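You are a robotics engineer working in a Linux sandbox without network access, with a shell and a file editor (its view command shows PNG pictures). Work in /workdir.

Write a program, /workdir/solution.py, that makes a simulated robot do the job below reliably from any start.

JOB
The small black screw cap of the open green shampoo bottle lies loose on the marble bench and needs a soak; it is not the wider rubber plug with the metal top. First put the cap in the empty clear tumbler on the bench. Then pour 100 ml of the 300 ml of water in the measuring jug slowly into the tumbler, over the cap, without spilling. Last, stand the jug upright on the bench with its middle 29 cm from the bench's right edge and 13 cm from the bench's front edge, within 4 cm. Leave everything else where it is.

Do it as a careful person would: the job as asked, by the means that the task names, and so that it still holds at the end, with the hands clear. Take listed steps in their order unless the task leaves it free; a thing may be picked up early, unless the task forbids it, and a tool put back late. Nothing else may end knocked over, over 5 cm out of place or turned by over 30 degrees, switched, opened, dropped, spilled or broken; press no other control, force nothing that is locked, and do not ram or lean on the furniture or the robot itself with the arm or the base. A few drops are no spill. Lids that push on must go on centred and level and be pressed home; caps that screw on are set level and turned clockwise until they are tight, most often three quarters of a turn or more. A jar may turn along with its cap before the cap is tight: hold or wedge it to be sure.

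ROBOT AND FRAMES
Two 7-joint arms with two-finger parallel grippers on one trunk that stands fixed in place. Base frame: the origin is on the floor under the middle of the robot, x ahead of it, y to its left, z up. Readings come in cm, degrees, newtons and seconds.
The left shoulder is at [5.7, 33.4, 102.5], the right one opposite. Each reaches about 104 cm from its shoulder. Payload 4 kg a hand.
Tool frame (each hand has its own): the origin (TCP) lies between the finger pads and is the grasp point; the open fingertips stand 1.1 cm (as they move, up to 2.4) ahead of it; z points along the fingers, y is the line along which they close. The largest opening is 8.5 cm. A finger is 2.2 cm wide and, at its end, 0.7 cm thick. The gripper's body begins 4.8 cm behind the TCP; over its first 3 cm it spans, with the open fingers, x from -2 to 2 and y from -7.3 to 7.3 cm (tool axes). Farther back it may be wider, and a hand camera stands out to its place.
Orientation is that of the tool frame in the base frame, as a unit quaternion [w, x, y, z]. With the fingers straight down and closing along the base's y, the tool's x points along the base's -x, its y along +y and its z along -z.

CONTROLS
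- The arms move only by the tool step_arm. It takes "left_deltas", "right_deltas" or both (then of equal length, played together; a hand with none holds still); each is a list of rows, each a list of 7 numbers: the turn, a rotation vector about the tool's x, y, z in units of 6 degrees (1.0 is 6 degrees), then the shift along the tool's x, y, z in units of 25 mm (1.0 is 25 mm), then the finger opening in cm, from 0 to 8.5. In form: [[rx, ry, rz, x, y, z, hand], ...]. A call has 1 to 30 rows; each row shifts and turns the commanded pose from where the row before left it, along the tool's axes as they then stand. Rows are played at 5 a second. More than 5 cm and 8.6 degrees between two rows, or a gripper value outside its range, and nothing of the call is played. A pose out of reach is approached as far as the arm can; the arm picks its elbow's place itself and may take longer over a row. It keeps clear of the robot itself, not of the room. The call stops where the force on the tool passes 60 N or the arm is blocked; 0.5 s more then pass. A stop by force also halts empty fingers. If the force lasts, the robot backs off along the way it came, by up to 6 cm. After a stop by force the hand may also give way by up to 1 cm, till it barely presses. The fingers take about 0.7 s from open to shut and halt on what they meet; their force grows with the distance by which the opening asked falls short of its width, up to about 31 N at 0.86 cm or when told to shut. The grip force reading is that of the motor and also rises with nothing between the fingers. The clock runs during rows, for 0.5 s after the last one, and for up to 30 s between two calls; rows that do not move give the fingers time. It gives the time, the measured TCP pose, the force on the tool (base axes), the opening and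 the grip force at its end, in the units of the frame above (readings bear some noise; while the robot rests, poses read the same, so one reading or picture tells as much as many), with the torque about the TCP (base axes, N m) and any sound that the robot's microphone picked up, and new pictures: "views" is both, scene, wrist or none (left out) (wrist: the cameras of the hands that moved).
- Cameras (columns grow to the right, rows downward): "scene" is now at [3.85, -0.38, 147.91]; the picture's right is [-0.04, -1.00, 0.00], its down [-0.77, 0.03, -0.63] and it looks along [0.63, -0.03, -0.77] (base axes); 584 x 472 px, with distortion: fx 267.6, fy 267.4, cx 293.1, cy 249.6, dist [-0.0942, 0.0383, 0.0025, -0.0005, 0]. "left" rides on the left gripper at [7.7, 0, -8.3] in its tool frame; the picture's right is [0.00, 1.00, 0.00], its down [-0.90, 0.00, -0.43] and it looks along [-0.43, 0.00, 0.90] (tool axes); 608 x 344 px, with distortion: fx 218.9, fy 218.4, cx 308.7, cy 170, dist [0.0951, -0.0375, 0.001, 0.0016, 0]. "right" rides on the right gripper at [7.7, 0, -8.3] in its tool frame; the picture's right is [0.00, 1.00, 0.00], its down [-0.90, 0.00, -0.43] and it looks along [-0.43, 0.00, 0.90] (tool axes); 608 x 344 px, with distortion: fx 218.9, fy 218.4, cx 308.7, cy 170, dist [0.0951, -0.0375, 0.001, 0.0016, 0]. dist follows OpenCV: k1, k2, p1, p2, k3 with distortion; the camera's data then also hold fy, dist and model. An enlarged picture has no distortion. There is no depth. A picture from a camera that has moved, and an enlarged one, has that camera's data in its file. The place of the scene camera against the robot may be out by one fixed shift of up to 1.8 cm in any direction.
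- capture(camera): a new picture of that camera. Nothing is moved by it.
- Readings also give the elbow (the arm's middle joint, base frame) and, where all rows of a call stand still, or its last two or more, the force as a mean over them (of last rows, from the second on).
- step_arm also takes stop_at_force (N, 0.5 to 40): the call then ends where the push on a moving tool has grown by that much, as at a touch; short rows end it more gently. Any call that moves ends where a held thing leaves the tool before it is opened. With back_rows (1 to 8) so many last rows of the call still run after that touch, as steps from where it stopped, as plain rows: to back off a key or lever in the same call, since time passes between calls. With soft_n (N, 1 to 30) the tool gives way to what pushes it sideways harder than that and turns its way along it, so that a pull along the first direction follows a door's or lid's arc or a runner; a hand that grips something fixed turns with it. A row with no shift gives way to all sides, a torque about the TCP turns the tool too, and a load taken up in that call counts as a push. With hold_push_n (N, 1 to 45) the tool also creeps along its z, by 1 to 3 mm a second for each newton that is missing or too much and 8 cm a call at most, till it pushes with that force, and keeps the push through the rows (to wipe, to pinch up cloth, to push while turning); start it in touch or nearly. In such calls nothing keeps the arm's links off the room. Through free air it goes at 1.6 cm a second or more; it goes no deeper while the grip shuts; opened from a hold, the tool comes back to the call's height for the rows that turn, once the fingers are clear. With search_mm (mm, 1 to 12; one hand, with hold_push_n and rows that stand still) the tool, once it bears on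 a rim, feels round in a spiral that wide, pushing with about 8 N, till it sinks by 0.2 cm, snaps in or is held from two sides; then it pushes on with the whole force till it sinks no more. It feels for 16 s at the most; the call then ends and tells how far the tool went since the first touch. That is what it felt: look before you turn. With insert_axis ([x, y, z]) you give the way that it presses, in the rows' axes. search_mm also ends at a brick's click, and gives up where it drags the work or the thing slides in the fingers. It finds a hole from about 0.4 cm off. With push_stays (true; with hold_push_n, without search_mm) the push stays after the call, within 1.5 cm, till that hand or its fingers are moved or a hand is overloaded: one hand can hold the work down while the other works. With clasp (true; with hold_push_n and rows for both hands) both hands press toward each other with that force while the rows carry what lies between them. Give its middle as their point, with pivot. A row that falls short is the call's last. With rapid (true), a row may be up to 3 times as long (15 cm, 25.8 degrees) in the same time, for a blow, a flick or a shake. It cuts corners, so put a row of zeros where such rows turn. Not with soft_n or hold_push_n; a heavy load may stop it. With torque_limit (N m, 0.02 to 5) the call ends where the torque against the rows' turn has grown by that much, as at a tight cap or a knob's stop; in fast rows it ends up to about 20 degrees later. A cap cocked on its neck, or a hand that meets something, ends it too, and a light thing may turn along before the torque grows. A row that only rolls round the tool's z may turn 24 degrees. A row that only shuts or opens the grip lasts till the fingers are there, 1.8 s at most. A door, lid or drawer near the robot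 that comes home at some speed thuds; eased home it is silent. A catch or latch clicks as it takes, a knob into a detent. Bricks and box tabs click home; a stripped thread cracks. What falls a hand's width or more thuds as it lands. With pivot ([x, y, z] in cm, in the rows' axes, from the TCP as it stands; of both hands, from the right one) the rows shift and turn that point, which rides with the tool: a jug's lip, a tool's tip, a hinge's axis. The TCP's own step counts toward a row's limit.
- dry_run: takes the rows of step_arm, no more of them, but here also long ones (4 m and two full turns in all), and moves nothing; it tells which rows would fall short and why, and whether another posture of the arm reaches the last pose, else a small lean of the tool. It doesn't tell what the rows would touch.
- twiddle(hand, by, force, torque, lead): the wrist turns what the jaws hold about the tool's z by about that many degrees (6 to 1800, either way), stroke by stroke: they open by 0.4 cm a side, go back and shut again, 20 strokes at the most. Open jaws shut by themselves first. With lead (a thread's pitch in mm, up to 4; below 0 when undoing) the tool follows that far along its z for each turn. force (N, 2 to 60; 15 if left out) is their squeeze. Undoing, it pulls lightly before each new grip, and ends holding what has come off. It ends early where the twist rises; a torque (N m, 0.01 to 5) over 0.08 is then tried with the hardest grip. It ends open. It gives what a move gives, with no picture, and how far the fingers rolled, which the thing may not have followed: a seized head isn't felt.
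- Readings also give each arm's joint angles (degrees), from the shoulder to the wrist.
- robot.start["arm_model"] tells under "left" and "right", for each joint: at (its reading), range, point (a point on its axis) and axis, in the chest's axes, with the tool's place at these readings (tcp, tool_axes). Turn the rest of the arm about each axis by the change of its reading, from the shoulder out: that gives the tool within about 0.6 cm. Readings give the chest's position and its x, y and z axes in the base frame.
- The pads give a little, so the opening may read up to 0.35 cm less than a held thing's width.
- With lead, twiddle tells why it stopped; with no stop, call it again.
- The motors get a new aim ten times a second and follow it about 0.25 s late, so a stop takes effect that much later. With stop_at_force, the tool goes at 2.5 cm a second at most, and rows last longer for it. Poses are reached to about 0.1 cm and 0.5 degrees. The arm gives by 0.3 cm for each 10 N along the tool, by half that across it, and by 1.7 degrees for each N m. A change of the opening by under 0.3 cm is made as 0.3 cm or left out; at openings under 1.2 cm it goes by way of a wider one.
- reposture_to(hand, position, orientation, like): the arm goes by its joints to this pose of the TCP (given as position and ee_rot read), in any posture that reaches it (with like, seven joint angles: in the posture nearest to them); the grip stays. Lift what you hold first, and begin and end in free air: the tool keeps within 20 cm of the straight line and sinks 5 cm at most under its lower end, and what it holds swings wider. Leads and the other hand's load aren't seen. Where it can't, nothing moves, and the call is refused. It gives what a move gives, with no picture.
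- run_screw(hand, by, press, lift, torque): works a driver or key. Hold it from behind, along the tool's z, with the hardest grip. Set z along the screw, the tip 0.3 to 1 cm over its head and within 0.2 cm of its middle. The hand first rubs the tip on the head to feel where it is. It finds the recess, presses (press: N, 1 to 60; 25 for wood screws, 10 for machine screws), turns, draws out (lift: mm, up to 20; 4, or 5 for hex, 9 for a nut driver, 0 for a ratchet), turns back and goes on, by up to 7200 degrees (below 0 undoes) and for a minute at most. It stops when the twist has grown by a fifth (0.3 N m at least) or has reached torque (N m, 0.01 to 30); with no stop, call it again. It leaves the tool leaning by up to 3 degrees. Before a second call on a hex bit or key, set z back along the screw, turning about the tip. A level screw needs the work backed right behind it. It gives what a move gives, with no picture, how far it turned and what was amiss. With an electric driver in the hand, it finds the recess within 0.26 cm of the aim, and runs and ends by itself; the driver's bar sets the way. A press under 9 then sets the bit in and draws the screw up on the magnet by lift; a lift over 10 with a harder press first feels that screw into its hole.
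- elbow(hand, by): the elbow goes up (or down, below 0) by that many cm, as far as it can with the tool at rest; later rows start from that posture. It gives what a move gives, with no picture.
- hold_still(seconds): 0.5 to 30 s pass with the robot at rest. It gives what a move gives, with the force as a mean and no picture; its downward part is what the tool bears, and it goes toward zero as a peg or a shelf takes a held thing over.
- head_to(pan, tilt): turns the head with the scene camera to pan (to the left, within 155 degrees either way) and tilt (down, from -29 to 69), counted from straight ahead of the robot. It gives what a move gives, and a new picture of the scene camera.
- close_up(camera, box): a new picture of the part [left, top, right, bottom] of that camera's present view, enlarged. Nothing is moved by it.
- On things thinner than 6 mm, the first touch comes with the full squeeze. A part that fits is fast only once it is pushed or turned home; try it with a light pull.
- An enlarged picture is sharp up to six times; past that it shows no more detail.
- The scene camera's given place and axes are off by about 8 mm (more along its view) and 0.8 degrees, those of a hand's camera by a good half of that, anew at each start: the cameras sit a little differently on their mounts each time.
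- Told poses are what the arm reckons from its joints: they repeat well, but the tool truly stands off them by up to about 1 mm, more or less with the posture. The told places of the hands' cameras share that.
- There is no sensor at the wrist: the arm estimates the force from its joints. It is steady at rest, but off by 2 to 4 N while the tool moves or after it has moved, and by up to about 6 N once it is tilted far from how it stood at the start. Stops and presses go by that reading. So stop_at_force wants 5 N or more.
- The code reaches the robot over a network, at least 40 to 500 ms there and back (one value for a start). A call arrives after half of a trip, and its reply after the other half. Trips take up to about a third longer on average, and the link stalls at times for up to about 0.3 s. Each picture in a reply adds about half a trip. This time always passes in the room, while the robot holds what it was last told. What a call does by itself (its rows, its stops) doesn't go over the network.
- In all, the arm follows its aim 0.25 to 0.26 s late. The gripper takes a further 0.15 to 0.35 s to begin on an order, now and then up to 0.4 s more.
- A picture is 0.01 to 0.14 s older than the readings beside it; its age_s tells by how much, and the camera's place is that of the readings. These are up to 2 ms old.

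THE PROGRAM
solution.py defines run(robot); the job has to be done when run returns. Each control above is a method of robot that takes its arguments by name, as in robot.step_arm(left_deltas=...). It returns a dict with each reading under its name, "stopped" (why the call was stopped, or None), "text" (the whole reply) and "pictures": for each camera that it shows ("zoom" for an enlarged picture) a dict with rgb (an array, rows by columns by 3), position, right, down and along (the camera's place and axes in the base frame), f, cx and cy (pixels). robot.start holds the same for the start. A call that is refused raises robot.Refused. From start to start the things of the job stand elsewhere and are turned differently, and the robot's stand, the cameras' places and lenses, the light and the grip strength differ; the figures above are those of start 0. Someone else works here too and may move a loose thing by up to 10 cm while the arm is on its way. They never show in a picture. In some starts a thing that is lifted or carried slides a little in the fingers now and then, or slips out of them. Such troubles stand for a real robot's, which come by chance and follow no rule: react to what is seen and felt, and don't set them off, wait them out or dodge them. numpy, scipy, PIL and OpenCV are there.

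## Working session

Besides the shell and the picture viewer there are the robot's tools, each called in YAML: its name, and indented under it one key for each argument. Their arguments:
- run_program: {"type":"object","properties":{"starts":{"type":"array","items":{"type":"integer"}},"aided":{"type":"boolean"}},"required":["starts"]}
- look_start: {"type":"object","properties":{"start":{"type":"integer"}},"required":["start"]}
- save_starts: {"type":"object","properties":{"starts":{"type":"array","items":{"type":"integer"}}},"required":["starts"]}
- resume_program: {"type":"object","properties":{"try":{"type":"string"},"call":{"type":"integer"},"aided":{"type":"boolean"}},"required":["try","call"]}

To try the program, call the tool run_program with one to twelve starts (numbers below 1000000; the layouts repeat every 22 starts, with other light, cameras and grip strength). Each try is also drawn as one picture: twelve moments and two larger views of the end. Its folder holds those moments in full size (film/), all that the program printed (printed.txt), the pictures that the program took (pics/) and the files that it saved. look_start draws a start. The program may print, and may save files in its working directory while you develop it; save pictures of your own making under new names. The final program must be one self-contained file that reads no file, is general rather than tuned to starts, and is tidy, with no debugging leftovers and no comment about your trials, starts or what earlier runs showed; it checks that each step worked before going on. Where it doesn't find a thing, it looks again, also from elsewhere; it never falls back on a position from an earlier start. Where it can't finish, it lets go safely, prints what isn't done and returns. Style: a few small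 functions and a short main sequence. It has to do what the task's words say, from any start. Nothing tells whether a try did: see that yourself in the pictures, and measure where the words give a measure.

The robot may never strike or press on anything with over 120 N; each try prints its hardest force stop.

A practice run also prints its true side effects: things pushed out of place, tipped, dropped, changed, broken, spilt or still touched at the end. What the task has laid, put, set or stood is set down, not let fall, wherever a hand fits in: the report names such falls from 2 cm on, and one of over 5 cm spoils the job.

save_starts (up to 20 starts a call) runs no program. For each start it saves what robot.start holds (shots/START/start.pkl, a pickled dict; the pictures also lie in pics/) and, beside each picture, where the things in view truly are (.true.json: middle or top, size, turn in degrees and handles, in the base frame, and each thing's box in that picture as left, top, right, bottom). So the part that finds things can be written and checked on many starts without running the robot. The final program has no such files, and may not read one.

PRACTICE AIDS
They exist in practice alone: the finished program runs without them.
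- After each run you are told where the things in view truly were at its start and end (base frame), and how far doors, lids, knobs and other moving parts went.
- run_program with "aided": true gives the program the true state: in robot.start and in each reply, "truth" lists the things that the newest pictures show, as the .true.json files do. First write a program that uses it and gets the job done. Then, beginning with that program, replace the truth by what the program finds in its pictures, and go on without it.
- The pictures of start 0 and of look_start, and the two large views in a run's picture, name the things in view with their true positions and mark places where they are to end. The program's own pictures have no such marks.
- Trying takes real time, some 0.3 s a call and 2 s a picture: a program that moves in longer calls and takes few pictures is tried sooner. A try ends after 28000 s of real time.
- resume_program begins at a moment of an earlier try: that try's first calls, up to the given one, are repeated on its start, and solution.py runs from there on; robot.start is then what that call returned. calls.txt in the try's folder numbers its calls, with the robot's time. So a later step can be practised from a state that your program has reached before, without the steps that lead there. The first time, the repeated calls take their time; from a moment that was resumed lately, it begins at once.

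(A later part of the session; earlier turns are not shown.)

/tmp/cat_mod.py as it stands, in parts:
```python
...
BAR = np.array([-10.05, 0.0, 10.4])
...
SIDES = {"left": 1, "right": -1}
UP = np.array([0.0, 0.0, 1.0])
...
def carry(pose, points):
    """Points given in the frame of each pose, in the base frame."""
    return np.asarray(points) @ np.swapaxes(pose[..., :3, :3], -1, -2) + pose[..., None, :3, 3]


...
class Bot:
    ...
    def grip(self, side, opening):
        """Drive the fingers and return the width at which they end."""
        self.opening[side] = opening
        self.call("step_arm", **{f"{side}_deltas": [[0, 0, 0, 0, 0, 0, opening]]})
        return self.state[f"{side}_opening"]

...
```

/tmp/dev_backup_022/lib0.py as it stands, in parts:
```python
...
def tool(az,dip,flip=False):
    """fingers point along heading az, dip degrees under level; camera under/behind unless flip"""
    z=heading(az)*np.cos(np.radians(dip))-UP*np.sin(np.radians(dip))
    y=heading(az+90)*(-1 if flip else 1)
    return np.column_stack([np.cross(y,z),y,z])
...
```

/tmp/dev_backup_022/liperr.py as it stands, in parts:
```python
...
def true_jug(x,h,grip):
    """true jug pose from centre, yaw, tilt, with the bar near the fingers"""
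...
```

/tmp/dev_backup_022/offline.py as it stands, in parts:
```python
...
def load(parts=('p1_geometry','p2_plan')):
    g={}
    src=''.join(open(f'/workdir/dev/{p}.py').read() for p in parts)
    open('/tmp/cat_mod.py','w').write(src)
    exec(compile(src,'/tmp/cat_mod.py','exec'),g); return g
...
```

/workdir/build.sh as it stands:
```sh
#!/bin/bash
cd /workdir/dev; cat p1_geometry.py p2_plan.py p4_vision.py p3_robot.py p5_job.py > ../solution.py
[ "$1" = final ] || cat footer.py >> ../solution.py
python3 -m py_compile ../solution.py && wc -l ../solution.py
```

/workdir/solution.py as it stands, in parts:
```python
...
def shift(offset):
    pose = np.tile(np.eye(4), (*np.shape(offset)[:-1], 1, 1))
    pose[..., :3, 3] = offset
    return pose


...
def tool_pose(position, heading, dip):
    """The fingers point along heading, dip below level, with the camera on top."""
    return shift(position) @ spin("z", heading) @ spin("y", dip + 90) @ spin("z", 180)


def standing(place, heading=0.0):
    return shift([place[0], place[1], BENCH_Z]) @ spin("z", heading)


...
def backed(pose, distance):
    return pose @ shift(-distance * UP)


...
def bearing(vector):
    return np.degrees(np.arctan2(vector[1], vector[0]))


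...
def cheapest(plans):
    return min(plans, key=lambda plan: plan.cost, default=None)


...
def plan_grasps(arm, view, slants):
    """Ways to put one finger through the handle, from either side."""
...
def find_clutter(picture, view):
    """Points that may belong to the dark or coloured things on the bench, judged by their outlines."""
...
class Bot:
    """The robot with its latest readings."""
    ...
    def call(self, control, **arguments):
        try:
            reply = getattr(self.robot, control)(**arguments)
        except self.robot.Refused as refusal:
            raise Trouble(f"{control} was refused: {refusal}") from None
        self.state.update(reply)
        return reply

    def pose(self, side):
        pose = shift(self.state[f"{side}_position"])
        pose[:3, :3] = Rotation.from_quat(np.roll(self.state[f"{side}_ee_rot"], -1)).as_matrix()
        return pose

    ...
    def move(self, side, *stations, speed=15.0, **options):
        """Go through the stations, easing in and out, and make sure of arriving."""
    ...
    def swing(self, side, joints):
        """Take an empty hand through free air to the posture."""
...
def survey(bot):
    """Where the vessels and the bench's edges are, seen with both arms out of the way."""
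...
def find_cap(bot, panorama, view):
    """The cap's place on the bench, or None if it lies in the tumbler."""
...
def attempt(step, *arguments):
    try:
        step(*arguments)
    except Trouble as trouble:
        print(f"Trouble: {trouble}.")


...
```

```bash
cd /workdir && export OMP_NUM_THREADS=1; cat > dev/slide.py <<'E'
import sys; sys.path.insert(0,'/workdir/dev')
from liperr import *
for d in sys.argv[1:]:
    o=None; last=None
    for f in sorted(glob.glob(d+'/d/*')):
        if f.endswith('take_jug.dat'):
            if o: print(o)
            v,p=pickle.load(open(f,'rb')); grip=p['grip']; o=f"{d[-3:]} dip {np.degrees(np.arcsin(-grip[2,2])):2.0f}:"; last=None
        if not f.endswith('pkl') or o is None: continue
        x=pickle.load(open(f,'rb')); st=x['state']; hs=[s for s in SIDES if st[s+'_opening']<1.8]
        if not x['truth'] or not tru(x,'measuring jug') or not hs: continue
        h=hs[0]; J,rv,J0=true_jug(x,h,grip); T=np.linalg.inv(tool(x,h))@J
        a,b=carry(T,[BAR,BAR+UP]); u=b-a; c=a-u*a[0]/u[0]   # where the bar crosses the pads' middle plane
        up=-a[0]/u[0]; t=tru(x,'measuring jug').get('tilt',0)
        if last is None or abs(c[2]-last[0])>.2 or abs(up-last[1])>.2 or t<5: o+=f" [t{t:.0f} z{c[2]:+.1f} up{up:+.1f} r{rv[0]:+.0f},{rv[2]:+.0f}]"; last=(c[2],up)
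        F=st[h+'_grip_force']
    if o: print(o,f'F{F:.0f}')
E
python3 dev/slide.py runs/02[12346]_* 2>&1 | cut -c1-220
```

```text
154 dip 36: [t0 z+1.6 up-0.8 r-0,-3]
154 dip 14: [t0 z+0.6 up-0.0 r+0,-2] [t69 z+0.5 up-0.2 r+0,-2] [t1 z+0.5 up+0.0 r+0,-2] F38
155 dip  3: [t3 z-1.9 up+0.1 r+2,-11] [t69 z-2.1 up+0.1 r+2,-11] [t3 z-1.9 up+0.1 r+3,-11] F22
156 dip  3: [t1 z+0.2 up+0.1 r-0,+1] [t1 z+0.3 up+0.0 r-1,+1] F30
157 dip 36: [t2 z+1.8 up-0.7 r+2,-3]
157 dip  3: [t1 z+0.5 up+0.1 r+1,-1] [t1 z+0.5 up-0.1 r+1,-1] F23
163 dip  3: [t0 z+0.2 up+0.1 r-0,+0]
163 dip  3: [t1 z-0.0 up+0.0 r+1,-1] [t61 z-0.3 up-0.1 r-0,+1] [t4 z-1.2 up-0.5 r-4,+9] F27
166 dip 14: [t3 z-0.6 up+0.0 r-2,-5]
166 dip  3: [t1 z-0.1 up+0.1 r-0,-1] [t54 z-0.2 up-0.3 r+0,-2] [t67 z-0.5 up-0.4 r+0,-5] [t1 z-0.5 up-0.2 r+1,-5] F27
167 dip 14: [t0 z+0.7 up+0.0 r+0,-2] [t1 z+0.7 up-0.0 r+1,-2] F26
168 dip  3: [t1 z+0.2 up-0.0 r+1,-3] [t1 z+0.2 up-0.1 r+1,-3] F41
169 dip 25: [t1 z+1.5 up-0.5 r-1,+4] [t0 z+1.4 up-0.5 r-0,+4] F35
170 dip 36: [t1 z+1.5 up-0.7 r+1,-5] [t60 z+1.5 up-1.0 r+1,-4] [t62 z+1.5 up-0.5 r+1,-3] [t1 z+1.6 up-0.5 r+1,-3] F22
172 dip  3: [t1 z-0.0 up-0.1 r+0,-1]
172 dip  3: [t0 z-0.5 up-0.0 r+0,-4] [t0 z-0.6 up-0.1 r+0,-4] F36
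173 dip  3: [t0 z-0.2 up-0.2 r+0,-0]
173 dip 25: [t1 z+0.5 up-0.3 r-0,+1] [t0 z+0.6 up-0.2 r-0,+1] F44
177 dip 14: [t1 z+0.5 up-0.0 r-0,+2] [t0 z+0.5 up-0.2 r-1,+2] [t1 z+0.4 up+0.0 r-0,+2] [t60 z+0.4 up-0.2 r-0,+2] [t1 z+0.4 up+0.0 r-1,+2] [t1 z+0.5 up-0.2 r-0,+2] F31
178 dip  3: [t1 z-0.1 up-0.2 r-0,-1] [t1 z-0.1 up-0.2 r-0,-1] [t1 z-0.1 up-0.2 r-0,-1] [t1 z+0.0 up-0.3 r-0,-1] [t1 z+0.0 up-0.3 r-0,-0] F28
180 dip  3: [t4 z-0.3 up-0.2 r-4,+5] [t4 z-0.3 up-0.0 r-3,+5] [t1 z-0.5 up-0.2 r-2,+5] [t0 z-0.4 up-0.2 r-4,+5] [t3 z-0.9 up-0.1 r-1,+8] F44
181 dip  3: [t1 z+0.0 up-0.2 r+1,+0] [t0 z+0.0 up-0.1 r+0,+0] [t1 z+0.0 up-0.1 r-0,+0] [t4 z+0.1 up-0.1 r+0,+0] [t4 z+0.0 up-0.1 r+0,-0] F35
182 dip  3: [t5 z-0.7 up-0.2 r-4,-6] [t3 z-0.6 up-0.1 r+1,-8]
182 dip  3: [t1 z-0.4 up-0.3 r+0,-0] [t1 z-0.4 up-0.3 r+0,-0] [t2 z-0.7 up-0.4 r+1,-3] F22
183 dip  3: [t1 z+0.7 up-0.1 r-0,+3] [t0 z+0.7 up-0.2 r+0,+3] [t1 z+0.7 up-0.1 r-1,+3] [t1 z+0.6 up-0.1 r-0,+3] [t2 z+0.6 up-0.1 r-1,+3] F34
184 dip 14: [t5 z-0.6 up-0.2 r+4,+1]
184 dip  3: [t1 z-0.0 up-0.0 r+0,+0] [t1 z-0.0 up-0.0 r+0,+0] [t2 z-0.1 up-0.1 r-0,+1] F45
187 dip  3: [t0 z-0.3 up+0.0 r+0,-0] [t0 z-0.3 up+0.0 r+0,-0] [t53 z-0.6 up-0.3 r-1,+1] [t2 z-2.0 up-0.0 r-2,+6]
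187 dip  3: [t1 z-0.6 up-0.1 r-1,-1] [t1 z-0.6 up-0.2 r-1,-1] [t2 z-1.8 up+0.0 r-1,+0] F23
191 dip 25: [t1 z+1.1 up-0.5 r-1,+3] [t1 z+1.1 up-0.6 r-1,+3] [t1 z+1.4 up-0.5 r-1,+3] F21
193 dip  3: [t1 z+0.0 up-0.1 r+0,-2] [t1 z-0.1 up-0.0 r+0,-2] [t1 z-0.0 up-0.1 r-0,-2] F35
196 dip  3: [t1 z+0.2 up+0.0 r-0,+1] [t1 z+0.2 up+0.0 r-0,+1] [t1 z+0.3 up-0.1 r-1,+1] F41
199 dip  3: [t0 z+0.2 up-0.2 r-1,+0] [t2 z+0.2 up-0.3 r+0,-0] [t52 z+0.2 up+0.1 r-0,+0] [t65 z+0.1 up+0.3 r-0,-0] [t54 z+0.1 up+0.1 r-0,-0] [t1 z+0.2 up-0.1 r-0,-0] F31
201 dip 36: [t2 z+1.0 up-0.4 r+2,-3]
201 dip  3: [t2 z+0.3 up-0.3 r+2,-9] [t2 z+0.4 up-0.3 r+0,-8] [t65 z+0.1 up-0.3 r+0,-7] F23
202 dip  3: [t1 z+0.3 up+0.0 r+1,-2] [t1 z+0.4 up+0.1 r+1,-3] [t57 z+0.2 up-0.2 r+0,-3] [t5 z-0.2 up-0.6 r+0,-4]
202 dip  3: [t0 z+0.5 up-0.1 r+0,-2] [t1 z+0.6 up-0.1 r+0,-3] [t54 z+0.4 up-0.1 r+0,-3] [t1 z+0.4 up-0.2 r+1,-3] F42
204 dip  3: [t1 z-0.0 up-0.0 r-0,-1] [t0 z+0.0 up+0.1 r-1,-1] [t2 z+0.0 up-0.1 r-0,-1] F26
208 dip 36: [t1 z+2.1 up-0.9 r-1,+5] [t1 z+2.1 up-1.1 r-1,+5] [t53 z+2.1 up-1.3 r-2,+5] [t3 z+2.0 up-1.0 r-1,+4] F40
209 dip  3: [t2 z-0.8 up-0.1 r-2,+4] [t1 z-0.7 up-0.3 r-2,+4] [t3 z-1.2 up-0.1 r+0,+7] F30
211 dip 14: [t0 z+0.1 up+0.0 r-0,+0] [t1 z+0.3 up-0.1 r+0,-0] [t1 z+0.2 up-0.1 r+0,-0] F22
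205 dip  3: [t1 z-0.2 up-0.2 r+1,-2] [t1 z-0.4 up-0.2 r+1,-3] [t1 z-0.3 up-0.2 r+0,-2] F44
215 dip  3: [t0 z+0.0 up+0.1 r+0,-1] [t0 z+0.0 up+0.1 r-0,-1] [t2 z+0.1 up-0.0 r-1,-1] F22
217 dip  3: [t2 z+0.5 up-0.1 r-2,+5]
217 dip 25: [t3 z+1.2 up-0.4 r-3,+3] [t1 z+1.5 up-0.3 r+1,+3] [t54 z+1.2 up-0.2 r-1,+1] [t4 z+1.2 up-0.1 r+0,-1]
217 dip  3: [t4 z+0.1 up+0.2 r-3,+4]
217 dip 36: [t1 z+2.0 up-1.1 r-1,+6] [t2 z+1.9 up-1.0 r-1,+6] [t60 z+2.0 up-1.2 r-2,+6] [t0 z+2.0 up-1.1 r-1,+6] F27
224 dip  3: [t0 z-0.2 up-0.0 r+0,+1] [t1 z-0.1 up-0.1 r+0,+1] [t51 z-0.1 up+0.3 r-0,+1] [t2 z-0.1 up-0.1 r-1,+1] F26
231 dip  3: [t1 z+0.1 up-0.2 r+1,-0] [t1 z+0.2 up-0.3 r-0,-0] [t54 z-0.5 up-0.3 r-0,+1] [t1 z-1.6 up-0.3 r-0,+4] F37
236 dip 36: [t6 z+2.4 up-0.8 r+6,-6] [t53 z+2.5 up-1.1 r+2,-6] [t5 z+2.6 up-0.6 r+6,-8] F34
```

```bash
cd /workdir && cat > dev/gather3.py <<'E'


np.set_printoptions(precision=2, suppress=True)
def true_jug(bot, side):
    t = bot.call('capture', camera=side)['truth']; t = t['things'] if isinstance(t, dict) else t
    j = [x for x in t if x['name'] == 'measuring jug'][0]
    return standing(j['centre'], j['yaw'] + 180) @ shift([2.45, 0, 0])
def run(robot):
    bot = Bot(robot)
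    try: work(bot)
    except Trouble as e: print('TROUBLE', e)
    attempt(withdraw, bot); robot.head_to(pan=150, tilt=-20)
def work(bot):
    view, P = survey(bot); view.cap = find_cap(bot, P, view); view.clutter = find_clutter(P, view)
    plan = cheapest([p for a in bot.arms.values() for p in plan_grasps(a, view, (0,)) if 20 < np.degrees(np.arcsin(-p.grip[2, 2])) < 30])
    side = plan.arm.side; heading = bearing(plan.grip[:2, 2]); print(side, heading)
    bot.grip(side, 3.6); bot.swing(side, plan.first); bot.move(side, backed(view.jug @ plan.grip, 7)); J = true_jug(bot, side)
    for dip, z, opening in ((36, 10.4, 3.6), (36, 9.2, 3.6), (36, 8.2, 3.6), (36, 10.4, 2.4), (36, 9.2, 2.6), (25, 10.4, 3.6), (25, 9.4, 3.6), (25, 9.4, 2.6), (14, 10.4, 3.6), (14, 9.8, 3.6)):
        g = tool_pose([BAR[0], 0, z], heading, dip); bot.grip(side, opening)
        bot.move(side, backed(J @ g, 6)); bot.move(side, J @ g, speed=8); A = true_jug(bot, side)
        w = bot.grip(side, 0); B = true_jug(bot, side); bot.grip(side, 3.0); here = bot.pose(side); bot.move(side, backed(here, 6)); C = true_jug(bot, side)
        e = lambda K: f'{(carry(np.linalg.inv(J) @ K, [BAR])[0] - BAR)[:2]} {bearing((np.linalg.inv(J) @ K)[:2, 0]):.0f}'
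        print(dip, z, opening, 'in', e(A), 'shut', e(B), w, 'out', e(C)); J = C
E
./build.sh final && cat dev/gather3.py >> solution.py
```

```text
1050 ../solution.py
```

run_program:
  starts: [230,225]
  aided: true

```text
start 230: the program ran to its end; ended at 147 s after 104 calls; force stops 0; side effects: none; picture: runs/027_start230/film.png
truly, at the start (base frame, cm): lid middle [77.0, 29.0, 80.8], turned -90.0 degrees; tumbler middle [82.0, 18.7, 84.6], turned -158.0 degrees; measuring jug middle [70.6, -0.6, 87.3], turned -90.0 degrees
truly, at the end (base frame, cm): lid middle [77.0, 29.0, 80.8], turned -90.0 degrees; tumbler middle [82.0, 18.7, 84.6], turned -158.0 degrees; measuring jug middle [74.7, 0.2, 87.3], turned -68.0 degrees; front strip top [77.8, 2.2, 80.0], turned -90.0 degrees; bathroom door middle [32.5, 87.1, 100.4], turned to 0.0 degrees (shut 0.0, open 88.0)
truly, parts that move: bathroom door turns from 0 (shut) to 88 (open) degrees: 0 at the start, 0 to 0 on the way, 0 at the end; empty soap box flap turns from 0 (shut) to 88 (open) degrees: 62 at the start, 62 to 62 on the way, 62 at the end; shower cap box flap turns from 0 (shut) to 88 (open) degrees: 0 at the start, 0 to 0 on the way, 0 at the end; soap box flap turns from 0 (shut) to 88 (open) degrees: 0 at the start, 0 to 0 on the way, 0 at the end
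right -89.99999999999999
36 10.4 3.6 in [ 0.23 -1.36] 5 shut [ 0.03 -1.56] 5 1.18 out [-0.08 -1.33] 4
36 9.2 3.6 in [ 0.38 -1.39] 5 shut [ 0.08 -1.37] 5 1.18 out [-0.02 -1.36] 5
36 8.2 3.6 in [ 0.24 -1.07] 4 shut [-0.09 -1.22] 4 1.18 out [ 0.02 -1.01] 3
36 10.4 2.4 in [ 0.02 -0.68] 2 shut [-0.1  -0.75] 2 1.15 out [ 0.11 -0.57] 1
36 9.2 2.6 in [ 0.15 -0.51] 2 shut [-0.16 -0.54] 2 1.15 out [ 0.15 -0.24] 0
25 10.4 3.6 in [ 0.21 -0.85] 3 shut [-0.   -0.91] 3 1.15 out [-0.   -0.91] 3
25 9.4 3.6 in [ 0.19 -0.86] 3 shut [ 0.19 -0.86] 3 1.15 out [-0.   -0.81] 3
25 9.4 2.6 in [ 0. -0.] 0 shut [-0.13 -0.06] 0 1.15 out [-0.13 -0.06] 0
14 10.4 3.6 in [ 0.03 -0.49] 2 shut [ 0.13 -0.52] 2 1.18 out [ 0.13 -0.39] 1
14 9.8 3.6 in [ 0.03 -0.49] 2 shut [ 0.12 -0.52] 2 1.15 out [ 0.03 -0.49] 2

start 225: the program ran to its end; ended at 152 s after 104 calls; force stops 0; side effects: none; picture: runs/027_start225/film.png
truly, at the start (base frame, cm): lid middle [72.0, 34.0, 80.8], turned -90.0 degrees; tumbler middle [68.6, 17.8, 84.6], turned 6.0 degrees; measuring jug middle [79.6, -7.2, 87.3], turned -56.0 degrees; front strip top [72.8, 7.3, 80.0], turned -90.0 degrees
truly, at the end (base frame, cm): lid middle [72.0, 34.0, 80.8], turned -90.0 degrees; tumbler middle [68.6, 17.8, 84.6], turned 6.0 degrees; measuring jug middle [81.6, -5.9, 87.3], turned -47.0 degrees; front strip top [72.8, 7.3, 80.0], turned -90.0 degrees; bathroom door middle [27.5, 92.1, 100.4], turned to 0.0 degrees (shut 0.0, open 88.0)
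truly, parts that move: bathroom door turns from 0 (shut) to 88 (open) degrees: 0 at the start, 0 to 0 on the way, 0 at the end; empty soap box flap turns from 0 (shut) to 88 (open) degrees: 62 at the start, 62 to 62 on the way, 62 at the end; shower cap box flap turns from 0 (shut) to 88 (open) degrees: 0 at the start, 0 to 0 on the way, 0 at the end; soap box flap turns from 0 (shut) to 88 (open) degrees: 0 at the start, 0 to 0 on the way, 0 at the end
right -89.99999999999999
36 10.4 3.6 in [ 0.34 -1.6 ] 6 shut [ 0.06 -1.65] 6 1.19 out [ 0.03 -1.38] 5
36 9.2 3.6 in [ 0.19 -0.67] 2 shut [-0.09 -0.83] 3 1.19 out [ 0.05 -0.69] 2
36 8.2 3.6 in [ 0.18 -0.68] 2 shut [-0.04 -0.62] 2 1.15 out [-0.04 -0.62] 2
36 10.4 2.4 in [ 0.08 -0.34] 1 shut [-0.13 -0.42] 1 1.22 out [ 0.15 -0.  ] -1
36 9.2 2.6 in [ 0.08 -0.2 ] 1 shut [-0.07 -0.07] 0 1.15 out [0.22 0.07] -1
25 10.4 3.6 in [ 0.17 -0.54] 2 shut [-0.26 -0.57] 2 1.22 out [-0.12 -0.42] 1
25 9.4 3.6 in [ 0.15 -0.27] 1 shut [-0.05 -0.48] 2 1.15 out [-0.12 -0.56] 2
25 9.4 2.6 in [ 0. -0.] 0 shut [-0.14 -0.  ] 0 1.15 out [-0.14 -0.  ] 0
14 10.4 3.6 in [ 0. -0.] 0 shut [-0.21  0.07] 0 1.22 out [-0.14  0.13] -1
14 9.8 3.6 in [ 0.07 -0.07] 0 shut [-0.07 -0.07] 0 1.15 out [-0.07 -0.07] 0
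```

```bash
cd /workdir; ls; cat build.sh; wc -l dev/p*.py; cat dev/p1_geometry.py dev/p2_plan.py
```

```text
__pycache__
build.sh
dev
pics
runs
shots
solution.py
start0
#!/bin/bash
cd /workdir/dev; cat p1_geometry.py p2_plan.py p4_vision.py p3_robot.py p5_job.py > ../solution.py
[ "$1" = final ] || cat footer.py >> ../solution.py
python3 -m py_compile ../solution.py && wc -l ../solution.py
  137 dev/p1_geometry.py
  276 dev/p2_plan.py
  100 dev/p3_robot.py
  209 dev/p4_vision.py
  328 dev/p5_job.py
   18 dev/plan_test.py
   17 dev/pourlib.py
 1085 total
"""Put the shampoo cap in the tumbler, pour 100 ml over it, stand the jug at its place.

Lengths are in cm and angles in degrees. A pose is a 4 x 4 matrix in the base frame.
"""
from itertools import cycle, product
from types import SimpleNamespace as Record

import cv2
import numpy as np
from scipy import ndimage
from scipy.spatial import cKDTree
from scipy.spatial.transform import Rotation

# The job.
WANTED_ML = 100.0
FROM_RIGHT, FROM_FRONT = 29.0, 13.0

# The things. The jug's frame has its origin under its axis and x toward the spout.
BENCH_Z = 80.0
CAP_Z = BENCH_Z + 0.85
TUMBLER_R, TUMBLER_FOOT_R, TUMBLER_H, TUMBLER_FLOOR, ML_PER_CM = 3.85, 3.5, 9.1, 1.1, 36.2
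JUG_R, JUG_FOOT_R, JUG_H = 5.76, 4.8, 14.55
JUG_MIDDLE = np.array([-1.2, 0.0, 0.0])
LIP = np.array([5.85, 0.0, 14.5])
BAR = np.array([-10.05, 0.0, 10.4])
HANDLE = np.array([(x, 0, 13.1) for x in np.arange(-6.2, -8.7, -0.6)]
                  + [(-9.2, 0, 12.98), (-9.66, 0, 12.66), (-9.98, 0, 12.2)]
                  + [(-10.05, 0, z) for z in np.arange(11.6, 4.2, -0.6)])
SCALE_HEIGHTS = (1.7, 3.07, 4.37, 5.65, 6.87, 8.0, 9.15, 10.27, 11.3, 12.3)
SCALE_BEARINGS = (117.5, 201.0)

# Pouring: no water runs at DRY_TILT, and some still follows while the jug is tipped back.
DRY_TILT, LAST_TILT, ML_PER_DEGREE, AFTERFLOW_ML = 54.0, 78.0, 17.5, 7.0

# Balls (x, y, z, radius) that cover a hand, in its tool frame.
FINGER_BALLS = [(0, y, z, 1.2) for y in (-2.2, 2.2) for z in (1.2, -0.8)]
HAND_BALLS = np.array(
    FINGER_BALLS
    + [(0, side * y, z, 2.1) for side in (-1, 1) for y, z in ((3.1, -3.6), (4.9, -7.2))]
    + [(0, 0, z, 4.2) for z in (-9, -13, -17, -21, -26)]
    + [(-3.9, 0, -10.8, 3.0), (8.3, 0, -10.4, 2.4), (5.8, -2.6, -15.6, 3.0), (5.8, 2.6, -15.6, 3.0)])
SIDES = {"left": 1, "right": -1}
UP = np.array([0.0, 0.0, 1.0])


class Trouble(Exception):
    """A step did not work out."""


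# ---------------------------------------------------------------- geometry

def shift(offset):
    pose = np.tile(np.eye(4), (*np.shape(offset)[:-1], 1, 1))
    pose[..., :3, 3] = offset
    return pose


def spin(axes, angles):
    rotation = Rotation.from_euler(axes, angles, degrees=True).as_matrix()
    pose = np.tile(np.eye(4), (*rotation.shape[:-2], 1, 1))
    pose[..., :3, :3] = rotation
    return pose


def tool_pose(position, heading, dip):
    """The fingers point along heading, dip below level, with the camera on top."""
    return shift(position) @ spin("z", heading) @ spin("y", dip + 90) @ spin("z", 180)


def standing(place, heading=0.0):
    return shift([place[0], place[1], BENCH_Z]) @ spin("z", heading)


def upright(pose):
    return standing(pose[:2, 3], bearing(pose[:2, 0]))


def raised(pose, height):
    return shift(height * UP) @ pose


def backed(pose, distance):
    return pose @ shift(-distance * UP)


def carry(pose, points):
    """Points given in the frame of each pose, in the base frame."""
    return np.asarray(points) @ np.swapaxes(pose[..., :3, :3], -1, -2) + pose[..., None, :3, 3]


def bearing(vector):
    return np.degrees(np.arctan2(vector[1], vector[0]))


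def ring(radius, height, count=72):
    angles = np.linspace(0, 2 * np.pi, count, endpoint=False)
    return np.column_stack([radius * np.cos(angles), radius * np.sin(angles), np.full(count, height)])


def turn_between(first, second):
    """The rotation vector, in the first pose's axes, that leads to the second."""
    relative = np.swapaxes(first[..., :3, :3], -1, -2) @ second[..., :3, :3]
    return Rotation.from_matrix(relative).as_rotvec(degrees=True)


def blend(first, second, part):
    pose = first + part * (second - first)
    turn = Rotation.from_rotvec(part * turn_between(first, second), degrees=True)
    pose[..., :3, :3] = first[..., :3, :3] @ turn.as_matrix()
    return pose


def gap(first, second):
    return np.linalg.norm(first[..., :3, 3] - second[..., :3, 3], axis=-1)


def jug_shell(count=12):
    """Points on the jug's foot, wall and handle, in its frame."""
    wall = [ring(np.interp(z, (0, JUG_H), (JUG_FOOT_R, JUG_R)), z, count) for z in np.linspace(0, JUG_H, 6)]
    handle = [(BAR[0] - 0.5, 0, z) for z in (4, 7, 10, 13)] + [(-8, 0, 13.6)]
    return np.vstack([*wall, ring(2.0, 0, 4), handle])


def tumbler_shell(place):
    rings = np.linspace((TUMBLER_FOOT_R, 1), (TUMBLER_R, TUMBLER_H), 7)
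    return carry(standing(place), np.vstack([ring(radius, height, 24) for radius, height in rings]))


def lip_pose(tumbler, heading, tilt, lift=3.0):
    """The jug's pose on its way from upright beside the tumbler to pouring into it."""
    tilts = (0, 30, 45, 55, 62, 70, 80)
    ahead = np.interp(tilt, tilts, (-7.0, -2.8, -1.0, 0.0, 0.0, 0.0, 0.0))
    height = np.interp(tilt, tilts, (17.5, 15.2, 13.8, 13.0, 12.2, 11.5, 11.0))
    height += (lift - 3) * max(0, 1 - tilt / 55)
    return standing(tumbler, heading) @ shift([ahead, 0, height]) @ spin("y", tilt) @ shift(-LIP)


# ---------------------------------------------------------------- planning

class Arm:
    """The kinematics of one arm, for many postures at once."""

    def __init__(self, start, side):
        model = start["arm_model"][side]
        axes, origin = np.array(start["chest axes"]), np.array(start["chest position"])
        self.side = side
        self.reference = np.array(model["at"])
        self.low, self.high = np.array(model["range"]).T
        self.points = model["point"] @ axes + origin
        self.axes = model["axis"] @ axes
        self.tool = shift(model["tcp"] @ axes + origin)
        self.tool[:3, :3] = Rotation.from_matrix((model["tool_axes"] @ axes).T).as_matrix()
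        self.shoulder = self.points[1]
        self.parked = self.posture(40 * SIDES[side], 5, 82, 93)

    def posture(self, heading, shoulder, elbow, wrist, swivel=0.0, twist=0.0):
        return np.array([-SIDES[self.side] * heading, shoulder, swivel, elbow, twist, wrist, -twist])

    def forward(self, joints):
        """The tool poses, and a point on each joint with its axis."""
        frame, points, axes = np.tile(np.eye(4), (len(joints), 1, 1)), [], []
        for point, axis, angles in zip(self.points, self.axes, (joints - self.reference).T):
            rotation = frame[:, :3, :3]
            points.append(rotation @ point + frame[:, :3, 3])
            axes.append(rotation @ axis)
            rotation[:] = rotation @ Rotation.from_rotvec(np.outer(angles, axis), degrees=True).as_matrix()
            frame[:, :3, 3] = points[-1] - rotation @ point
        return frame @ self.tool, np.stack(points, 1), np.stack(axes, 1)

    def reach(self, joints, targets, steps):
        """Go toward the targets by least joint motion, as the controller does."""
        for _ in range(steps):
            tool, points, axes = self.forward(joints)
            turn = tool[:, :3, :3] @ np.radians(turn_between(tool, targets))[..., None]
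            error = np.hstack([targets[:, :3, 3] - tool[:, :3, 3], 30 * turn[..., 0]])
            jacobian = np.concatenate([np.cross(axes, tool[:, None, :3, 3] - points), 30 * axes], 2)
            normal = np.swapaxes(jacobian, 1, 2) @ jacobian + 4 * np.eye(6)
            step = np.degrees(jacobian @ np.linalg.solve(normal, error[..., None]))[..., 0]
            joints = joints + step / np.maximum(1, np.abs(step).max(1, keepdims=True) / 20)
        return joints, np.linalg.norm(error, axis=1)

    def balls(self, joints):
        """The centres and radii of balls that cover the hand and the arm."""
        tool, points, _ = self.forward(joints)
        links = [points[:, a] + part * (points[:, a + 2] - points[:, a])
                 for a, parts in ((1, (0.5, 0.7, 0.85)), (3, np.linspace(0, 1, 6))) for part in parts]
        centres = np.concatenate([carry(tool, HAND_BALLS[:, :3]), np.stack(links, 1)], 1)
        return centres, np.r_[HAND_BALLS[:, 3], np.full(len(links), 5.5)]

    def clearance(self, joints, obstacles):
        """The least room between the arm and the obstacles, the bench, the trunk and the walls."""
        centres, radii = self.balls(joints)
        x, y, z = np.moveaxis(centres, -1, 0)
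        inward = -SIDES[self.side] * y
        rooms = [obstacles.query(centres, distance_upper_bound=12)[0],
                 np.where(radii > 1.5, z - BENCH_Z, np.inf),
                 74 - np.abs(y),
                 np.maximum(x - 14, -inward - 14),
                 np.maximum(x - 42, 24 - inward)]
        return (np.min(rooms, 0) - radii).min(1)

    def strain(self, joints):
        """A cost that grows near the joints' ends, a straight elbow and a straight wrist."""
        margin = np.minimum(joints - self.low, self.high - joints).min(1)
        return (np.maximum(0, 22 - margin) ** 2 / 20 + np.where(margin < 7, np.inf, 0)
                + np.maximum(0, 30 - joints[:, 3]) ** 2 / 20 + np.maximum(0, 18 - np.abs(joints[:, 5])) / 2)


def crowding(room):
    return 3 * np.maximum(0, 3.5 - room) ** 2 + np.select([room < 0.1, room < 0.7], [np.inf, 60], 0)


def begin(arm, options, obstacles, wrist, twists=(0,)):
    """Plans that start at each option's pose, in postures that the arm can swing to from rest."""
    plans = []
    for option, swivel, twist in product(options, (-35, 0, 35), twists):
        heading = bearing(backed(option["pose"], 31)[:3, 3] - arm.shoulder)
        seed = arm.posture(heading, 40, 80, wrist, swivel, twist)
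        plans.append(Record(**{"cost": 0.0, **option}, arm=arm, joints=seed))
    targets = np.array([plan.pose for plan in plans])
    joints, error = arm.reach(np.array([plan.joints for plan in plans]), targets, 30)
    room = np.min([arm.clearance(joints + part * (arm.parked - joints), obstacles)
                   for part in np.linspace(0, 0.9, 10)], 0)
    for plan, posture, cost in zip(plans, joints, crowding(room) + np.where(error > 0.1, np.inf, 0)):
        plan.joints = plan.first = posture
        plan.cost += cost + 0.01 * np.abs(posture - arm.parked).sum()
    return [plan for plan in plans if np.isfinite(plan.cost)]


def extend(plans, route, obstacles, options=({},), load_obstacles=None, keep=40):
    """Continue each plan by each option along route(plan), and return the cheapest that work."""
    plans = [Record(**{**vars(plan), **option, "cost": plan.cost + option.get("cost", 0)})
             for plan in sorted(plans, key=lambda plan: plan.cost)[:keep] for option in options]
    if not plans:
        return []
    arm, joints = plans[0].arm, np.array([plan.joints for plan in plans])
    stations = np.array([[plan.pose, *route(plan)] for plan in plans]).swapaxes(0, 1)
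    worst, travel = np.zeros(len(plans)), np.zeros(len(plans))
    for first, second in zip(stations, stations[1:]):
        count = int(max(gap(first, second).max() / 3, np.abs(turn_between(first, second)).max() / 9)) + 1
        for part in np.arange(1, count + 1) / count:
            live = np.isfinite(worst)
            if not live.any():
                return []
            target = blend(first[live], second[live], part)
            reached, error = arm.reach(joints[live], target, 3)
            room = arm.clearance(reached, obstacles)
            if load_obstacles:
                load = target @ np.linalg.inv([plan.grip for plan in plans])[live]
                room = np.minimum(room, load_obstacles.query(
                    carry(load, jug_shell()), distance_upper_bound=6)[0].min(1) - 0.3)
            cost = arm.strain(reached) + crowding(room) + np.where(error > 0.3, np.inf, 0)
            worst[live] = np.maximum(worst[live], cost)
            travel[live] += np.abs(reached - joints[live]).sum(1)
            joints[live] = reached
    for plan, posture, pose, cost in zip(plans, joints, stations[-1], worst + 0.01 * travel):
        plan.joints, plan.pose, plan.cost = posture, pose, plan.cost + cost
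    return [plan for plan in plans if np.isfinite(plan.cost)]


def cheapest(plans):
    return min(plans, key=lambda plan: plan.cost, default=None)


def obstacles_of(view, tumbler=True, jug=True):
    clouds = [view.clutter]
    if tumbler:
        clouds.append(tumbler_shell(view.tumbler))
    if jug:
        clouds.append(carry(view.jug, jug_shell(24)))
    return cKDTree(np.vstack(clouds))


def cap_pose(place, heading, dip, roll):
    """The fingertips take the cap by its upper half."""
    return backed(tool_pose([*place, BENCH_Z + 1.55], heading, dip) @ spin("z", roll), 1.7)


def drop_pose(tumbler, heading, dip):
    """The fingers are as deep in the tumbler as their links allow."""
    return backed(tool_pose([*tumbler, BENCH_Z + TUMBLER_H + 0.75], heading, dip), -2.0)


def level(pose, height):
    return raised(pose, BENCH_Z + height - pose[2, 3])


def lookout(drop):
    """The pose above the tumbler from which the hand camera sees its rim past the fingers."""
    return level(drop @ shift([-4.5, 0, 0]), 17)


def plan_drops(plans, view):
    """Ways to take the held cap over the tumbler and down into it."""
    options = [dict(turn=turn, dip=dip, cost=(90 - dip) / 4)
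               for turn, dip in product((-50, -25, 0, 25, 50), (86, 78, 70, 62))]

    def inside(plan):
        return drop_pose(view.tumbler, bearing(view.tumbler - plan.arm.shoulder[:2]) + plan.turn, plan.dip)

    plans = extend(plans, lambda plan: [level(plan.pose, 17), lookout(inside(plan)), level(inside(plan), 16)],
                   obstacles_of(view), options, keep=12)
    return extend(plans, lambda plan: [inside(plan)], obstacles_of(view, tumbler=False))


def plan_cap(arm, view):
    options = []
    for turn, dip, roll in product(range(-100, 101, 25), (104, 95, 86, 78, 70, 60, 50, 40), range(-60, 91, 30)):
        style = (bearing(view.cap - arm.shoulder[:2]) + turn, dip, roll)
        grasp = cap_pose(view.cap, *style)
        if abs(grasp[2, 1]) < 0.2:
            options.append(dict(pose=level(grasp, 22), grasp=grasp, style=style,
                                cost=30 * abs(grasp[2, 1]) + abs(90 - dip) / 8))
    everything = obstacles_of(view)
    plans = extend(begin(arm, options, everything, 70), lambda plan: [plan.grasp], everything, keep=400)
    return plan_drops(plans, view)


def plan_grasps(arm, view, slants):
    """Ways to put one finger through the handle, from either side."""
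    options = []
    for hand, dip, slant in product((-1, 1), (3, 14, 25, 36), slants):
        grip = tool_pose(BAR, hand * (90 - slant), dip)
        options.append(dict(grip=grip, pose=level(backed(view.jug @ grip, 7), 28),
                            cost=dip / 3 + abs(slant) / 2))
    everything = obstacles_of(view)
    plans = begin(arm, options, everything, -55, (-55, 55))
    plans = extend(plans, lambda plan: [backed(view.jug @ plan.grip, 7)], everything, keep=200)
    return extend(plans, lambda plan: [view.jug @ plan.grip], obstacles_of(view, jug=False))


def crossing(plan, first, second, height):
    """The tool's way when the jug goes from one pose to another with its foot at that height."""
    return [level(first, height) @ plan.grip, level(second, height) @ plan.grip, second @ plan.grip]


def lifts():
    return [dict(lift=height, cost=height / 2) for height in (3, 7.5, 12)]


def hidden(plan, view, tilt):
    """A cost for the arm or the tilted jug standing between the head and the tumbler's near wall."""
    centres, radii = plan.arm.balls(plan.joints[None])
    jug = carry(lip_pose(view.tumbler, plan.heading, tilt), jug_shell())
    centres, radii = np.vstack([centres[0], jug]) - view.eye, np.r_[radii, np.zeros(len(jug))]
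    sights = carry(standing(view.tumbler), np.vstack([ring(3.4, z, 8) for z in (1.5, 4)])) - view.eye
    sights /= np.linalg.norm(sights, axis=1, keepdims=True)
    room = (np.linalg.norm(np.cross(sights[:, None], centres), axis=2) - radii).min()
    return np.inf if room < 0.8 else max(0, 3 - room) ** 2


def plan_pours(plans, view):
    """Ways to bring the jug beside the tumbler and to tip it there, in the head's view."""
    others, clutter = obstacles_of(view, jug=False), obstacles_of(view, tumbler=False, jug=False)
    options = [dict(lift, heading=heading) for heading in range(75, 290, 15) for lift in lifts()]

    def tipped(plan, tilt):
        return lip_pose(view.tumbler, plan.heading, tilt, plan.lift)

    plans = extend(plans, lambda plan: crossing(plan, view.jug, tipped(plan, 0), plan.lift), others, options, others, 6)
    for plan in plans:
        plan.upright = plan.joints, plan.pose
        plan.cost += 40 * view.failed_pours.count((plan.arm.side, plan.heading))
    for tilts in ((30, 45, DRY_TILT), (65,), (76,)):
        plans = extend(plans, lambda plan: [tipped(plan, tilt) @ plan.grip for tilt in tilts],
                       others, load_obstacles=clutter, keep=200)
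        for plan in plans:
            plan.cost += hidden(plan, view, tilts[-1])
        plans = [plan for plan in plans if np.isfinite(plan.cost)]
    for plan in plans:
        plan.joints, plan.pose = plan.upright
    return plans


def plan_placings(plans, view, places, keep=6):
    """Ways to stand the held jug at one of the places and to draw the hand back."""
    others = obstacles_of(view, jug=False)
    options = [dict(place=place, drop=lift["lift"], cost=lift["cost"]) for place in places for lift in lifts()]
    plans = extend(plans, lambda plan: crossing(plan, plan.pose @ np.linalg.inv(plan.grip), plan.place, plan.drop),
                   others, options, others, keep)
    return extend(plans, lambda plan: [backed(plan.pose, 7), level(backed(plan.pose, 7), 28)], others, keep=400)


def goal_poses(view):
    return [standing(view.goal, heading) @ shift(-JUG_MIDDLE) for heading in range(0, 360, 20)]


def plan_job(arms, view, pouring):
    """The best way to do all that is left for the jug with a single grasp."""
    found = []
    for arm in arms:
        plans = plan_grasps(arm, view, (0,))
        found += plan_placings(plan_pours(plans, view) if pouring else plans, view, goal_poses(view))
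    return cheapest(found)


def plan_turning(arms, view, pouring):
    """A way to stand the jug elsewhere with its handle to one side; its cost includes the job from there."""
    spots = [(view.front + ahead, view.right + along) for ahead in (10, 15, 20) for along in range(18, 90, 6)]
    places = [standing(spot, heading) for spot in spots for heading in (70, 100, 260, 290)
              if np.linalg.norm(spot - view.goal) > 8 and np.linalg.norm(spot - view.tumbler) > 15]
    plans = [plan for arm in arms for plan in plan_placings(plan_grasps(arm, view, (0, -15, 15)), view, places, 3)]
    tried = []
    while plans and len(tried) < 10:
        plan = cheapest(plans)
        rest = plan_job(arms, Record(**{**vars(view), "jug": plan.place}), pouring)
        plan.cost += rest.cost if rest else 200
        tried.append(plan)
        plans = [other for other in plans
                 if gap(other.place, plan.place) > 9 or abs(turn_between(other.place, plan.place)[2]) > 1]
    return cheapest(tried)
```

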